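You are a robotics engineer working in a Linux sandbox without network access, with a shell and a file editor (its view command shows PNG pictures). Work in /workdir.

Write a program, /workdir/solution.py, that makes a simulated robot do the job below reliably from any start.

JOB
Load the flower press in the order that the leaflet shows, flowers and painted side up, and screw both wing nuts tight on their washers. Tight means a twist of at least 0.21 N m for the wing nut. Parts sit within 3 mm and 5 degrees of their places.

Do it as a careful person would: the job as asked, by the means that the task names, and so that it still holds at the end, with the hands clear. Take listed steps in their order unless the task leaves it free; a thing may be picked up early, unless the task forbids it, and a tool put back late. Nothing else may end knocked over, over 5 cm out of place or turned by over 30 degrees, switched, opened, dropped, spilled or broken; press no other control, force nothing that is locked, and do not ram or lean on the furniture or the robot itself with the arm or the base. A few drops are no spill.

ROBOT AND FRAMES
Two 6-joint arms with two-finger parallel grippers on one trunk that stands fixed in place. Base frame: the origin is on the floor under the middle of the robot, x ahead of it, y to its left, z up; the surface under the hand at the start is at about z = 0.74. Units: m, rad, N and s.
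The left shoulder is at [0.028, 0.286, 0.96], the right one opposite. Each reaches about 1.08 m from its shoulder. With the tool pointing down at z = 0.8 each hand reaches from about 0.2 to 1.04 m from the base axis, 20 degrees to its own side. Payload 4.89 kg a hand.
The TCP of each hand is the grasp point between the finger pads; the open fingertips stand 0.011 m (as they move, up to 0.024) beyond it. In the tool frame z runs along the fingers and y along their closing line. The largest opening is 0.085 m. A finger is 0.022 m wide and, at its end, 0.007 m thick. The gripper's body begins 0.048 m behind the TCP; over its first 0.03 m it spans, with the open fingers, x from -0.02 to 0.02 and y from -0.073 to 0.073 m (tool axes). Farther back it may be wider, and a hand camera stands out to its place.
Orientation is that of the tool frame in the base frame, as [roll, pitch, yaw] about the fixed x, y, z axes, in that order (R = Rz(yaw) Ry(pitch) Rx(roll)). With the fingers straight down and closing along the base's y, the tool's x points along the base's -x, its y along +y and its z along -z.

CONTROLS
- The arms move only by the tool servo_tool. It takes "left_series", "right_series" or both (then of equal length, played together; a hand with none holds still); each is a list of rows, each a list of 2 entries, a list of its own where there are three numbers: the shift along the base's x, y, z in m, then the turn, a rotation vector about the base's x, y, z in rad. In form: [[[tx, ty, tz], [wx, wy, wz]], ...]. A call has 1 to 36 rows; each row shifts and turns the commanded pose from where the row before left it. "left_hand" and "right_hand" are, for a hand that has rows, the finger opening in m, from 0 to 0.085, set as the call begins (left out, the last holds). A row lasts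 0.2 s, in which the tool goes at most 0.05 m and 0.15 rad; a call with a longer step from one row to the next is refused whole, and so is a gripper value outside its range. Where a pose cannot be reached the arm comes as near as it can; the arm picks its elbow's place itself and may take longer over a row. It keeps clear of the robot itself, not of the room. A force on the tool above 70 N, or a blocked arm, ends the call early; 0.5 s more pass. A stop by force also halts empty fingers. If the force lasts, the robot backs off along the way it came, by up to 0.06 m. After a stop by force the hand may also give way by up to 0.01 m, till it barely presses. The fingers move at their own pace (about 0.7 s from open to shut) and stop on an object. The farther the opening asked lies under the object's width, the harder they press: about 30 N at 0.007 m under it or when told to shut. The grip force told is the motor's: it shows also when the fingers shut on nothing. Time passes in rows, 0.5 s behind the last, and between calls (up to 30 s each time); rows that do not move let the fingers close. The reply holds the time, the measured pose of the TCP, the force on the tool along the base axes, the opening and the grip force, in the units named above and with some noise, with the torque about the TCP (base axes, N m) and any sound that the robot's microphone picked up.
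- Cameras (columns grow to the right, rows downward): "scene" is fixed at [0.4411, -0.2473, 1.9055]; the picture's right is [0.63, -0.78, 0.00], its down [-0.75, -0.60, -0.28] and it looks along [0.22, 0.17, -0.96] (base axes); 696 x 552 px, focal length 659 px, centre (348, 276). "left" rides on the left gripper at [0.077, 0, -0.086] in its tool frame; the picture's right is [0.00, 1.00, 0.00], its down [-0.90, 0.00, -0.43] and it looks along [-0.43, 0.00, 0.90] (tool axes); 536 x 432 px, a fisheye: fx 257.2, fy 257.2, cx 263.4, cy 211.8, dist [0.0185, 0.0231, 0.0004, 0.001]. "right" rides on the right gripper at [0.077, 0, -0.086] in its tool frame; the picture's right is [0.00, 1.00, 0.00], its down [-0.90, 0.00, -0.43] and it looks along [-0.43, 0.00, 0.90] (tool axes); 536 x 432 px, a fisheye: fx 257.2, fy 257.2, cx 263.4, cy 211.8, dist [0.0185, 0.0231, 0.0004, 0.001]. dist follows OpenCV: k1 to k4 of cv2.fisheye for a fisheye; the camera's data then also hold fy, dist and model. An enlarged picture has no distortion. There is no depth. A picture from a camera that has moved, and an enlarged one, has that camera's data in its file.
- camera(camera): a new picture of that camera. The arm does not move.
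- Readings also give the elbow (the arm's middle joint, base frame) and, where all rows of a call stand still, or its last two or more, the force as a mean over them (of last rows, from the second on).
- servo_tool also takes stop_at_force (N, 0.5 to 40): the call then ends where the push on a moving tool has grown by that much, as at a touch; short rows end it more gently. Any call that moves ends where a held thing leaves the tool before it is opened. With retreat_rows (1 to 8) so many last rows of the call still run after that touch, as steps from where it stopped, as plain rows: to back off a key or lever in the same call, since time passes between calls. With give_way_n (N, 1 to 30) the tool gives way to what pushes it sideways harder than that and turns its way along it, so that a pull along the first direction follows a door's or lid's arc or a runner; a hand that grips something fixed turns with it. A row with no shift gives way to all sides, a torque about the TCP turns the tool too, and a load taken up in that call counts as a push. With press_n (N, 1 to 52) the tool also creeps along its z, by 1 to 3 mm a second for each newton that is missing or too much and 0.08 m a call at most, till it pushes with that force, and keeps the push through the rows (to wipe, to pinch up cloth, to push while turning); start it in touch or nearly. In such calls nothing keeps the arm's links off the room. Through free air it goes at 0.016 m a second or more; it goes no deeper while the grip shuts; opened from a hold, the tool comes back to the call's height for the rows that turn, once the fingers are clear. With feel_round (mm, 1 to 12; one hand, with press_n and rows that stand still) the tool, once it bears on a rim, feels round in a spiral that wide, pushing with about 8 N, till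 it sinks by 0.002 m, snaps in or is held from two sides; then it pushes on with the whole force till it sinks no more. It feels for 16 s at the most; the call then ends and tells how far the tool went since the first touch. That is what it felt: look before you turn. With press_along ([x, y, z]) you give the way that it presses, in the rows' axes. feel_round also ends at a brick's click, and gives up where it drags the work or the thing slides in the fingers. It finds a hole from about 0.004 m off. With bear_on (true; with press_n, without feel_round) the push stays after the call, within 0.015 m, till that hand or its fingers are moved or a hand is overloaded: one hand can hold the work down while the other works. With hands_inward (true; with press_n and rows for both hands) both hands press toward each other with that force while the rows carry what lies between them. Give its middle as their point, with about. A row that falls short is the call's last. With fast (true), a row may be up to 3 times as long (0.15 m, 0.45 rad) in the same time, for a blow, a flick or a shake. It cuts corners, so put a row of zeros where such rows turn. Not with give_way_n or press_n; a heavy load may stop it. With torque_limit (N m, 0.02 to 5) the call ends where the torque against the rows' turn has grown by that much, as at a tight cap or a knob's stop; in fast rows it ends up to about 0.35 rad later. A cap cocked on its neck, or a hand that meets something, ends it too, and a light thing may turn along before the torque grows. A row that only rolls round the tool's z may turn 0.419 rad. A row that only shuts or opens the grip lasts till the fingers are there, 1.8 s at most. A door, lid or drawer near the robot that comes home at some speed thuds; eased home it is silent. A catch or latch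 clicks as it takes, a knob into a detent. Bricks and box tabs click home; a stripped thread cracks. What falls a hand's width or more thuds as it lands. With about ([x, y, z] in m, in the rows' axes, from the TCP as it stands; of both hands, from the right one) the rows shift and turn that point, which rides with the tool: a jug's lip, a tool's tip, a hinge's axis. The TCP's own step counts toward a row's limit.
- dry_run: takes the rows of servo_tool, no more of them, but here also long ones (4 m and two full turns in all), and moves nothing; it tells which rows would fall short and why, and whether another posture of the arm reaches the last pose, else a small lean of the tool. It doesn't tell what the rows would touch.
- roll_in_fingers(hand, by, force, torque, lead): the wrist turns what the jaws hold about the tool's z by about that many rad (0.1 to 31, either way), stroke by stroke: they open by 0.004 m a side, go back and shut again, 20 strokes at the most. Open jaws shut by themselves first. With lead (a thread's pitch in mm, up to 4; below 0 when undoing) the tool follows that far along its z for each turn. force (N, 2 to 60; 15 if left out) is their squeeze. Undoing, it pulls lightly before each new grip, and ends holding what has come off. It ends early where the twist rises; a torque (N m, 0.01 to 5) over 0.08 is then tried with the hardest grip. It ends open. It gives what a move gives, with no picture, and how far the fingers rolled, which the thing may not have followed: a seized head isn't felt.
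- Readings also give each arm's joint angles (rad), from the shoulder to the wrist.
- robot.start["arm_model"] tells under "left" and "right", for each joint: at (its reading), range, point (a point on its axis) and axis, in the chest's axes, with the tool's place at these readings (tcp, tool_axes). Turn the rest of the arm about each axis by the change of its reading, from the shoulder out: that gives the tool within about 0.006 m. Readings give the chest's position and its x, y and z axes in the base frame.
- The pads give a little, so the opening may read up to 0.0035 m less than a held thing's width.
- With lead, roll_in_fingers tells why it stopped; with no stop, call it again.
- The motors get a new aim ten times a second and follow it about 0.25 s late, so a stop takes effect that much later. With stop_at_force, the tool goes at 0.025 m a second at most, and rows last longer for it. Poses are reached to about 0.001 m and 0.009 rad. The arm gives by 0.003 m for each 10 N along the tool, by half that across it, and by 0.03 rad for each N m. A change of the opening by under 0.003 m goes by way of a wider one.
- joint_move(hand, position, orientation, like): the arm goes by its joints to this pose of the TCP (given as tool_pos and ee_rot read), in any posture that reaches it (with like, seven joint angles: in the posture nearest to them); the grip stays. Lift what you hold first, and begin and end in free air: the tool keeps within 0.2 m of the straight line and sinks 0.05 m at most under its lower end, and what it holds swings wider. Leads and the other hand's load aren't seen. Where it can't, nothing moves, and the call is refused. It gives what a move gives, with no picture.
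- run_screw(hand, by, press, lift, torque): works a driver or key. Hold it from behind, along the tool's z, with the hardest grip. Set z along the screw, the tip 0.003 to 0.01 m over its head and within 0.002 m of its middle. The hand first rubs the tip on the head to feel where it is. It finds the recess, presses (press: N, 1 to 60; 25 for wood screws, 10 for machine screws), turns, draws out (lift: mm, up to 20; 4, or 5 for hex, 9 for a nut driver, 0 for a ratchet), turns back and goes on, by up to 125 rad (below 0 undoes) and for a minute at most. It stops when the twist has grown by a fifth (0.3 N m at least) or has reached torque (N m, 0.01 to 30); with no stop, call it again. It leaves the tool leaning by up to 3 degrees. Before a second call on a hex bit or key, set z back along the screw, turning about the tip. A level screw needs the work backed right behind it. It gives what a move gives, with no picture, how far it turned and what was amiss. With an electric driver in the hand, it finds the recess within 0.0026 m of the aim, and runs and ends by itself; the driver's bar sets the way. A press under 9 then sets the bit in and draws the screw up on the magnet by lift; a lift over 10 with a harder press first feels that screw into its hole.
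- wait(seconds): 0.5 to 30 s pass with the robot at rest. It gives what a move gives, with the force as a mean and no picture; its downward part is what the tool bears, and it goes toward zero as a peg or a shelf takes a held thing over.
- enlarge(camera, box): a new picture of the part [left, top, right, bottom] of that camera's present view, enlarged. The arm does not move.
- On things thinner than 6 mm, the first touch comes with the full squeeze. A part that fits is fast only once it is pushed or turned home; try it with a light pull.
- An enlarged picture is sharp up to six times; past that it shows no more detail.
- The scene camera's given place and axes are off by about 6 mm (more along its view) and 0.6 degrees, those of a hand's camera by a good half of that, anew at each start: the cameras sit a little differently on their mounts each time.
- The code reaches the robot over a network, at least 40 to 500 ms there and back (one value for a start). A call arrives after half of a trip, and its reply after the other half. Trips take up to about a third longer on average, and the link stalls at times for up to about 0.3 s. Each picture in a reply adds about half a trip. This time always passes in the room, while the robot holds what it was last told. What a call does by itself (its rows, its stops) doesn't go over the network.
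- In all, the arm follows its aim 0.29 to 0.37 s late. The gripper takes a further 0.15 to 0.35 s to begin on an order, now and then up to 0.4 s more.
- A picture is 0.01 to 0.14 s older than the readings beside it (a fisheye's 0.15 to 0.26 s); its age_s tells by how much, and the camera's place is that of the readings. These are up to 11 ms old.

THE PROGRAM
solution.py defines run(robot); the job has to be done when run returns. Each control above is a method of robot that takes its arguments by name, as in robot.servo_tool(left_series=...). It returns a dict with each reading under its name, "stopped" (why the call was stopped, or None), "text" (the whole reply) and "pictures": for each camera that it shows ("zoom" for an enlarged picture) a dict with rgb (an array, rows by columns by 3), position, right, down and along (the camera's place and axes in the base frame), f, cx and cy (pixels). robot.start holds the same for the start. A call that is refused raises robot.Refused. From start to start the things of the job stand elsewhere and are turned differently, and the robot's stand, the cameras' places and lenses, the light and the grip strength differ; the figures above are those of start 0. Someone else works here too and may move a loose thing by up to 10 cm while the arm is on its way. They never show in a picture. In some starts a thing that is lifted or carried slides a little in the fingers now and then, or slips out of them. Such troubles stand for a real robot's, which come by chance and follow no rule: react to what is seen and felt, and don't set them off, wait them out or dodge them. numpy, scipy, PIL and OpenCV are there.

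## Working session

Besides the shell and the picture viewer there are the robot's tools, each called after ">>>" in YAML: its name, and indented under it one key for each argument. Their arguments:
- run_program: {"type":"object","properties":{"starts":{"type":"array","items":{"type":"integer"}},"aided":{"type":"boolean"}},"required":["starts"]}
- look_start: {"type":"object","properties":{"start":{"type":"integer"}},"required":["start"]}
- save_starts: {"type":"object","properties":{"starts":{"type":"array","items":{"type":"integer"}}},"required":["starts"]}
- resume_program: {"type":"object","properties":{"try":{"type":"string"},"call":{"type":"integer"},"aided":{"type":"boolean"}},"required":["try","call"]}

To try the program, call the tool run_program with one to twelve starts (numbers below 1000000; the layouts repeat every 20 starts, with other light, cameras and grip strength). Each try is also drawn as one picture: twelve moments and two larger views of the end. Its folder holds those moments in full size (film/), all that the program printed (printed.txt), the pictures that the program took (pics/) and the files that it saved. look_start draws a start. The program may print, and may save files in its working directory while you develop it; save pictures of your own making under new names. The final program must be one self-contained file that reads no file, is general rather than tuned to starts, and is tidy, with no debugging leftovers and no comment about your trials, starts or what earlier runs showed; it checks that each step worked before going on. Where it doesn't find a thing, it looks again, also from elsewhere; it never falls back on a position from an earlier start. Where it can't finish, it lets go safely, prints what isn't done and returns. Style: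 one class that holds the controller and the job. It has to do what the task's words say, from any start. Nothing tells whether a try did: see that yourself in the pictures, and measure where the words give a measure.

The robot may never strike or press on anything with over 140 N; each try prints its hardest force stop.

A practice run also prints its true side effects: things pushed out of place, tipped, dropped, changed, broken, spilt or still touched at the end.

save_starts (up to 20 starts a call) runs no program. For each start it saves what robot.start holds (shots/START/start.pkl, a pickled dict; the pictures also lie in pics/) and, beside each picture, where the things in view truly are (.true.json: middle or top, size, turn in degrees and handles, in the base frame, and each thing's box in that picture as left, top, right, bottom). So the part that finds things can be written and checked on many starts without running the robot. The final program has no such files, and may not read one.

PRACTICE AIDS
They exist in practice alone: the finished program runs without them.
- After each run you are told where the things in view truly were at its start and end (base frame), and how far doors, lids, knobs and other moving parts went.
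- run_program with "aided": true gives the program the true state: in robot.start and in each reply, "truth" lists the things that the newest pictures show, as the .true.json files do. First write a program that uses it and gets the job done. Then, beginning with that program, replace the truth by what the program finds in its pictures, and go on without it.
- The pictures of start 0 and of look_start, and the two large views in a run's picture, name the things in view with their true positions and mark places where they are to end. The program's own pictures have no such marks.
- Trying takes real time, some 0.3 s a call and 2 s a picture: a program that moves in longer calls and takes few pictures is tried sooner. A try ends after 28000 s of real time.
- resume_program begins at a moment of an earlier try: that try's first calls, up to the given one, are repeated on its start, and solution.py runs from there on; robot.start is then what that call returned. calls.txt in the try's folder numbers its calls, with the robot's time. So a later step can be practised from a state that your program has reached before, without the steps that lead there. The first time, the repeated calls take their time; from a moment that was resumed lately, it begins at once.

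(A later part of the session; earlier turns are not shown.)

>>> run_program:
  starts: [0,4,6,8,11,13,18,12]
  aided: true

```text
start 0: the program ran to its end; ended at 822 s after 512 calls; force stops 0; side effects: none; picture: runs/010_start0/film.png
truly, at the start (base frame, m): flower press base middle [0.777, -0.057, 0.77], turned 37.0 degrees; corrugated spacer middle [0.726, 0.104, 0.764], turned -3.0 degrees; flower blotter middle [0.73, 0.182, 0.763], turned -3.0 degrees; pink blotter middle [0.719, -0.217, 0.763], turned -2.0 degrees; corrugated spacer middle [0.716, -0.295, 0.764], turned -2.0 degrees; flower blotter middle [0.709, -0.451, 0.763], turned -2.0 degrees; pink blotter middle [0.739, 0.338, 0.763], turned -3.0 degrees; corrugated spacer middle [0.735, 0.26, 0.764], turned -3.0 degrees; press top board middle [0.713, -0.373, 0.767], turned -2.0 degrees; washer middle [0.609, 0.128, 0.762], turned -93.0 degrees; washer middle [0.6, -0.229, 0.762], turned -92.0 degrees; wing nut middle [0.741, 0.455, 0.749], turned -106.0 degrees; wing nut middle [0.768, -0.568, 0.749], turned -155.0 degrees; blotter tray middle [0.711, 0.222, 0.753], turned -93.0 degrees; spacer tray middle [0.692, -0.333, 0.753], turned -92.0 degrees; flower press leaflet middle [1.0, -0.016, 0.873], turned -88.0 degrees
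truly, at the end (base frame, m): flower press base middle [0.763, -0.043, 0.77], turned 24.0 degrees; corrugated spacer middle [0.763, -0.044, 0.767], turned 24.0 degrees; flower blotter middle [0.762, -0.043, 0.762], turned 24.0 degrees; pink blotter middle [0.762, -0.043, 0.772], turned 24.0 degrees; corrugated spacer middle [0.763, -0.043, 0.775], turned 24.0 degrees; flower blotter middle [0.762, -0.043, 0.77], turned 24.0 degrees; pink blotter middle [0.763, -0.043, 0.764], turned 24.0 degrees; corrugated spacer middle [0.763, -0.043, 0.759], turned 24.0 degrees; press top board middle [0.715, -0.361, 0.767], turned -1.0 degrees; washer middle [0.609, 0.128, 0.762], turned -93.0 degrees; washer middle [0.6, -0.229, 0.762], turned -92.0 degrees; wing nut middle [0.741, 0.455, 0.749], turned -106.0 degrees; wing nut middle [0.768, -0.568, 0.749], turned -155.0 degrees; spacer tray middle [0.692, -0.332, 0.753], turned -92.0 degrees; blotter tray middle [0.711, 0.222, 0.753], turned -93.0 degrees
Stopped: the press base is not in sight. Not done: layer 8 (top board)

start 4: the program ran to its end; ended at 738 s after 448 calls; force stops 0; side effects: none; picture: runs/010_start4/film.png
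truly, at the start (base frame, m): flower press base middle [0.658, 0.087, 0.77], turned 165.0 degrees; corrugated spacer middle [0.664, 0.235, 0.764], turned -7.0 degrees; flower blotter middle [0.674, 0.312, 0.763], turned -7.0 degrees; pink blotter middle [0.632, -0.092, 0.763], turned 17.0 degrees; corrugated spacer middle [0.655, -0.166, 0.764], turned 17.0 degrees; flower blotter middle [0.702, -0.315, 0.763], turned 17.0 degrees; pink blotter middle [0.693, 0.467, 0.763], turned -7.0 degrees; corrugated spacer middle [0.683, 0.39, 0.764], turned -7.0 degrees; press top board middle [0.679, -0.241, 0.767], turned 17.0 degrees; washer middle [0.549, 0.266, 0.762], turned -97.0 degrees; washer middle [0.524, -0.143, 0.762], turned -73.0 degrees; wing nut middle [0.542, 0.304, 0.757], turned 143.0 degrees; wing nut middle [0.566, -0.269, 0.757], turned -37.0 degrees; blotter tray middle [0.657, 0.354, 0.753], turned -97.0 degrees; spacer tray middle [0.646, -0.21, 0.753], turned -73.0 degrees
truly, at the end (base frame, m): flower press base middle [0.656, 0.089, 0.77], turned 166.0 degrees; corrugated spacer middle [0.656, 0.089, 0.767], turned -14.0 degrees; flower blotter middle [0.657, 0.088, 0.762], turned -14.0 degrees; pink blotter middle [0.657, 0.089, 0.771], turned -14.0 degrees; corrugated spacer middle [0.657, 0.088, 0.774], turned -14.0 degrees; flower blotter middle [0.657, 0.089, 0.77], turned -14.0 degrees; pink blotter middle [0.656, 0.089, 0.764], turned -14.0 degrees; corrugated spacer middle [0.656, 0.089, 0.759], turned -14.0 degrees; press top board middle [0.657, 0.089, 0.781], turned -14.0 degrees; washer middle [0.724, 0.071, 0.786], turned -105.0 degrees; washer middle [0.589, 0.106, 0.786], turned -65.0 degrees; wing nut middle [0.724,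 0.071, 0.802], turned 142.0 degrees; wing nut middle [0.589, 0.106, 0.802], turned -37.0 degrees; blotter tray middle [0.657, 0.354, 0.753], turned -97.0 degrees; spacer tray middle [0.646, -0.21, 0.753], turned -73.0 degrees
The press is loaded and both wing nuts are tight.

start 6: the program ran to its end; ended at 499 s after 320 calls; force stops 0; side effects: none; picture: runs/010_start6/film.png
truly, at the start (base frame, m): flower press base middle [0.761, -0.079, 0.77], turned 165.0 degrees; corrugated spacer middle [0.741, 0.128, 0.764], turned 9.0 degrees; flower blotter middle [0.729, 0.205, 0.763], turned 9.0 degrees; pink blotter middle [0.749, -0.263, 0.763], turned -6.0 degrees; corrugated spacer middle [0.741, -0.34, 0.764], turned -6.0 degrees; flower blotter middle [0.726, -0.496, 0.763], turned -6.0 degrees; pink blotter middle [0.704, 0.359, 0.763], turned 9.0 degrees; corrugated spacer middle [0.716, 0.282, 0.764], turned 9.0 degrees; press top board middle [0.734, -0.418, 0.767], turned -6.0 degrees; washer middle [0.622, 0.126, 0.762], turned -81.0 degrees; washer middle [0.63, -0.268, 0.762], turned -96.0 degrees; wing nut middle [0.563, -0.009, 0.749], turned 157.0 degrees; wing nut middle [0.564, -0.141, 0.749], turned -29.0 degrees; spacer tray middle [0.716, -0.377, 0.753], turned -96.0 degrees; blotter tray middle [0.701, 0.24, 0.753], turned -81.0 degrees
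truly, at the end (base frame, m): flower press base middle [0.759, -0.08, 0.77], turned 164.0 degrees; corrugated spacer middle [0.759, -0.08, 0.767], turned -15.0 degrees; flower blotter middle [0.76, -0.079, 0.762], turned -15.0 degrees; pink blotter middle [0.759, -0.08, 0.771], turned -15.0 degrees; corrugated spacer middle [0.759, -0.08, 0.774], turned -15.0 degrees; flower blotter middle [0.759, -0.079, 0.77], turned -15.0 degrees; pink blotter middle [0.759, -0.079, 0.764], turned -15.0 degrees; corrugated spacer middle [0.76, -0.079, 0.759], turned -15.0 degrees; press top board middle [0.76, -0.079, 0.781], turned -15.0 degrees; washer middle [0.692, -0.061, 0.786], turned -73.0 degrees; washer middle [0.826, -0.098, 0.786], turned -105.0 degrees; wing nut middle [0.827, -0.098, 0.802], turned 158.0 degrees; wing nut middle [0.692, -0.061, 0.802], turned -29.0 degrees; spacer tray middle [0.716, -0.377, 0.753], turned -96.0 degrees; blotter tray middle [0.701, 0.24, 0.753], turned -81.0 degrees
The press is loaded and both wing nuts are tight.

start 8: the program ran to its end; ended at 898 s after 551 calls; force stops 0; side effects: none; picture: runs/010_start8/film.png
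truly, at the start (base frame, m): flower press base middle [0.763, 0.028, 0.77], turned -71.0 degrees; corrugated spacer middle [0.734, 0.211, 0.764], turned -5.0 degrees; flower blotter middle [0.741, 0.289, 0.763], turned -5.0 degrees; pink blotter middle [0.709, -0.14, 0.763], turned 2.0 degrees; corrugated spacer middle [0.711, -0.218, 0.764], turned 2.0 degrees; flower blotter middle [0.715, -0.374, 0.763], turned 2.0 degrees; pink blotter middle [0.754, 0.444, 0.763], turned -5.0 degrees; corrugated spacer middle [0.747, 0.367, 0.764], turned -5.0 degrees; press top board middle [0.713, -0.296, 0.766], turned 2.0 degrees; washer middle [0.618, 0.238, 0.762], turned -95.0 degrees; washer middle [0.591, -0.16, 0.762], turned -88.0 degrees; wing nut middle [0.655, -0.055, 0.749], turned -156.0 degrees; wing nut middle [0.552, -0.204, 0.749], turned 60.0 degrees; spacer tray middle [0.69, -0.257, 0.753], turned -88.0 degrees; blotter tray middle [0.722, 0.329, 0.753], turned -95.0 degrees
truly, at the end (base frame, m): flower press base middle [0.763, 0.027, 0.77], turned -72.0 degrees; corrugated spacer middle [0.762, 0.028, 0.767], turned -72.0 degrees; flower blotter middle [0.762, 0.028, 0.762], turned -72.0 degrees; pink blotter middle [0.763, 0.027, 0.771], turned -72.0 degrees; corrugated spacer middle [0.763, 0.028, 0.774], turned -72.0 degrees; flower blotter middle [0.762, 0.028, 0.77], turned -72.0 degrees; pink blotter middle [0.763, 0.028, 0.764], turned -72.0 degrees; corrugated spacer middle [0.763, 0.027, 0.759], turned -72.0 degrees; press top board middle [0.763, 0.027, 0.781], turned -72.0 degrees; washer middle [0.785, -0.039, 0.786], turned -102.0 degrees; washer middle [0.593, -0.152, 0.756], turned 180.0 degrees; wing nut middle [0.655, -0.055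, 0.749], turned -156.0 degrees; wing nut middle [0.552, -0.204, 0.749], turned 60.0 degrees; blotter tray middle [0.722, 0.329, 0.753], turned -95.0 degrees; spacer tray middle [0.69, -0.256, 0.753], turned -89.0 degrees
Stopped: no washer is in sight. Not done: washer 2

start 11: the program ran to its end; ended at 710 s after 476 calls; force stops 0; side effects: none; picture: runs/010_start11/film.png
truly, at the start (base frame, m): flower press base middle [0.43, -0.117, 0.77], turned -79.0 degrees; corrugated spacer middle [0.61, 0.07, 0.764], turned 10.0 degrees; flower blotter middle [0.597, 0.147, 0.763], turned 10.0 degrees; pink blotter middle [0.549, -0.345, 0.763], turned 13.0 degrees; corrugated spacer middle [0.566, -0.421, 0.764], turned 13.0 degrees; flower blotter middle [0.601, -0.573, 0.763], turned 13.0 degrees; pink blotter middle [0.571, 0.301, 0.763], turned 10.0 degrees; corrugated spacer middle [0.584, 0.224, 0.764], turned 10.0 degrees; press top board middle [0.584, -0.497, 0.767], turned 13.0 degrees; washer middle [0.491, 0.067, 0.762], turned -80.0 degrees; washer middle [0.438, -0.388, 0.762], turned -77.0 degrees; wing nut middle [0.658, -0.163, 0.749], turned 38.0 degrees; wing nut middle [0.632, -0.227, 0.749], turned -63.0 degrees; blotter tray middle [0.569, 0.182, 0.753], turned -80.0 degrees; spacer tray middle [0.554, -0.464, 0.753], turned -77.0 degrees; flower press leaflet middle [0.847, -0.191, 0.873], turned -90.0 degrees
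truly, at the end (base frame, m): flower press base middle [0.431, -0.117, 0.77], turned -79.0 degrees; corrugated spacer middle [0.432, -0.116, 0.767], turned -79.0 degrees; flower blotter middle [0.43, -0.117, 0.762], turned -79.0 degrees; pink blotter middle [0.431, -0.117, 0.771], turned -79.0 degrees; corrugated spacer middle [0.431, -0.116, 0.774], turned -78.0 degrees; flower blotter middle [0.431, -0.117, 0.77], turned -79.0 degrees; pink blotter middle [0.43, -0.117, 0.764], turned -79.0 degrees; corrugated spacer middle [0.431, -0.117, 0.759], turned -79.0 degrees; press top board middle [0.432, -0.116, 0.781], turned -78.0 degrees; washer middle [0.445, -0.185, 0.786], turned -71.0 degrees; washer middle [0.417, -0.048, 0.786], turned -65.0 degrees; wing nut middle [0.661, -0.17, 0.749], turned 39.0 degrees; wing nut middle [0.445, -0.185, 0.802], turned -63.0 degrees; spacer tray middle [0.554, -0.464, 0.753], turned -77.0 degrees; blotter tray middle [0.569, 0.182, 0.753], turned -80.0 degrees
Stopped: the press base has moved. Not done: setting on wing nut 2

start 13: the program ran to its end; ended at 395 s after 251 calls; force stops 0; side effects: none; picture: runs/010_start13/film.png
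truly, at the start (base frame, m): flower press base middle [0.572, -0.062, 0.77], turned 31.0 degrees; corrugated spacer middle [0.713, 0.094, 0.764], turned -2.0 degrees; flower blotter middle [0.716, 0.172, 0.763], turned -2.0 degrees; pink blotter middle [0.676, -0.259, 0.763], turned 8.0 degrees; corrugated spacer middle [0.687, -0.337, 0.764], turned 8.0 degrees; flower blotter middle [0.71, -0.491, 0.763], turned 8.0 degrees; pink blotter middle [0.722, 0.328, 0.763], turned -2.0 degrees; corrugated spacer middle [0.719, 0.25, 0.764], turned -2.0 degrees; press top board middle [0.699, -0.414, 0.767], turned 8.0 degrees; washer middle [0.596, 0.115, 0.762], turned -92.0 degrees; washer middle [0.562, -0.293, 0.762], turned -82.0 degrees; wing nut middle [0.661, 0.471, 0.749], turned -152.0 degrees; wing nut middle [0.714, -0.064, 0.749], turned 52.0 degrees; spacer tray middle [0.671, -0.378, 0.753], turned -82.0 degrees; blotter tray middle [0.696, 0.211, 0.753], turned -92.0 degrees
truly, at the end (base frame, m): flower press base middle [0.606, -0.307, 0.77], turned -10.0 degrees; corrugated spacer middle [0.606, -0.308, 0.763], turned -10.0 degrees; flower blotter middle [0.606, -0.308, 0.766], turned -10.0 degrees; pink blotter middle [0.701, -0.411, 0.763], turned 6.0 degrees; corrugated spacer middle [0.708, -0.487, 0.764], turned 5.0 degrees; flower blotter middle [0.724, -0.642, 0.763], turned 5.0 degrees; pink blotter middle [0.606, -0.308, 0.768], turned -10.0 degrees; corrugated spacer middle [0.606, -0.308, 0.759], turned -10.0 degrees; press top board middle [0.717, -0.564, 0.767], turned 5.0 degrees; washer middle [0.596, 0.128, 0.762], turned -92.0 degrees; washer middle [0.586, -0.439, 0.762], turned -86.0 degrees; wing nut middle [0.661, 0.471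, 0.749], turned -152.0 degrees; wing nut middle [0.714, -0.064, 0.749], turned 52.0 degrees; spacer tray middle [0.691, -0.529, 0.753], turned -85.0 degrees; blotter tray middle [0.696, 0.224, 0.753], turned -92.0 degrees
Stopped: the press base is not in sight. Not done: layer 4 (spacer)

start 18: the program ran to its end; ended at 345 s after 172 calls; force stops 0; side effects: none; picture: runs/010_start18/film.png
truly, at the start (base frame, m): flower press base middle [0.57, 0.017, 0.77], turned -94.0 degrees; corrugated spacer middle [0.57, 0.203, 0.764], turned 4.0 degrees; flower blotter middle [0.565, 0.281, 0.763], turned 4.0 degrees; pink blotter middle [0.566, -0.164, 0.763], turned 1.0 degrees; corrugated spacer middle [0.567, -0.242, 0.764], turned 1.0 degrees; flower blotter middle [0.569, -0.398, 0.763], turned 1.0 degrees; pink blotter middle [0.554, 0.436, 0.763], turned 4.0 degrees; corrugated spacer middle [0.56, 0.359, 0.764], turned 4.0 degrees; press top board middle [0.568, -0.32, 0.767], turned 1.0 degrees; washer middle [0.451, 0.212, 0.762], turned -86.0 degrees; washer middle [0.448, -0.182, 0.762], turned -89.0 degrees; wing nut middle [0.386, -0.005, 0.749], turned -130.0 degrees; wing nut middle [0.46, -0.055, 0.749], turned -170.0 degrees; flower press leaflet middle [0.865, -0.081, 0.873], turned -87.0 degrees; blotter tray middle [0.54, 0.318, 0.753], turned -86.0 degrees; spacer tray middle [0.545, -0.281, 0.753], turned -89.0 degrees
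truly, at the end (base frame, m): flower press base middle [0.57, 0.017, 0.77], turned -94.0 degrees; corrugated spacer middle [0.57, 0.203, 0.764], turned 4.0 degrees; flower blotter middle [0.565, 0.281, 0.763], turned 4.0 degrees; pink blotter middle [0.566, -0.164, 0.763], turned 1.0 degrees; corrugated spacer middle [0.567, -0.242, 0.764], turned 1.0 degrees; flower blotter middle [0.569, -0.398, 0.763], turned 1.0 degrees; pink blotter middle [0.554, 0.436, 0.763], turned 4.0 degrees; corrugated spacer middle [0.56, 0.359, 0.764], turned 4.0 degrees; press top board middle [0.568, -0.32, 0.767], turned 1.0 degrees; washer middle [0.451, 0.212, 0.762], turned -86.0 degrees; washer middle [0.448, -0.182, 0.762], turned -89.0 degrees; wing nut middle [0.386, -0.005, 0.749], turned -130.0 degrees; wing nut middle [0.46, -0.055, 0.749], turned -170.0 degrees; blotter tray middle [0.54, 0.318, 0.753], turned -86.0 degrees; spacer tray middle [0.545, -0.281, 0.753], turned -89.0 degrees
Stopped: the press base is not in sight. Not done: finding the press with the right hand

start 12: the program ran to its end; ended at 483 s after 351 calls; force stops 0; side effects: none; picture: runs/010_start12/film.png
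truly, at the start (base frame, m): flower press base middle [0.749, 0.054, 0.77], turned 37.0 degrees; corrugated spacer middle [0.794, 0.249, 0.764], turned 7.0 degrees; flower blotter middle [0.784, 0.326, 0.763], turned 7.0 degrees; pink blotter middle [0.755, -0.151, 0.763], turned 13.0 degrees; corrugated spacer middle [0.772, -0.227, 0.764], turned 13.0 degrees; flower blotter middle [0.807, -0.379, 0.763], turned 13.0 degrees; pink blotter middle [0.765, 0.481, 0.763], turned 7.0 degrees; corrugated spacer middle [0.775, 0.404, 0.764], turned 7.0 degrees; press top board middle [0.79, -0.303, 0.767], turned 13.0 degrees; washer middle [0.675, 0.251, 0.762], turned -83.0 degrees; washer middle [0.644, -0.194, 0.762], turned -77.0 degrees; wing nut middle [0.581, 0.002, 0.749], turned -29.0 degrees; wing nut middle [0.612, 0.136, 0.749], turned 74.0 degrees; blotter tray middle [0.758, 0.362, 0.753], turned -83.0 degrees; spacer tray middle [0.76, -0.27, 0.753], turned -77.0 degrees
truly, at the end (base frame, m): flower press base middle [0.749, 0.053, 0.77], turned 37.0 degrees; corrugated spacer middle [0.749, 0.053, 0.767], turned 38.0 degrees; flower blotter middle [0.749, 0.053, 0.762], turned 38.0 degrees; pink blotter middle [0.748, 0.054, 0.771], turned 37.0 degrees; corrugated spacer middle [0.749, 0.054, 0.774], turned 38.0 degrees; flower blotter middle [0.749, 0.054, 0.77], turned 37.0 degrees; pink blotter middle [0.749, 0.053, 0.764], turned 38.0 degrees; corrugated spacer middle [0.749, 0.054, 0.759], turned 38.0 degrees; press top board middle [0.749, 0.054, 0.781], turned 37.0 degrees; washer middle [0.675, 0.251, 0.762], turned -69.0 degrees; washer middle [0.644, -0.194, 0.762], turned -77.0 degrees; wing nut middle [0.581, 0.002, 0.749], turned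 -29.0 degrees; wing nut middle [0.612, 0.136, 0.749], turned 74.0 degrees; blotter tray middle [0.758, 0.362, 0.753], turned -83.0 degrees; spacer tray middle [0.76, -0.27, 0.753], turned -77.0 degrees
Stopped: the press base has moved. Not done: washer 1
```

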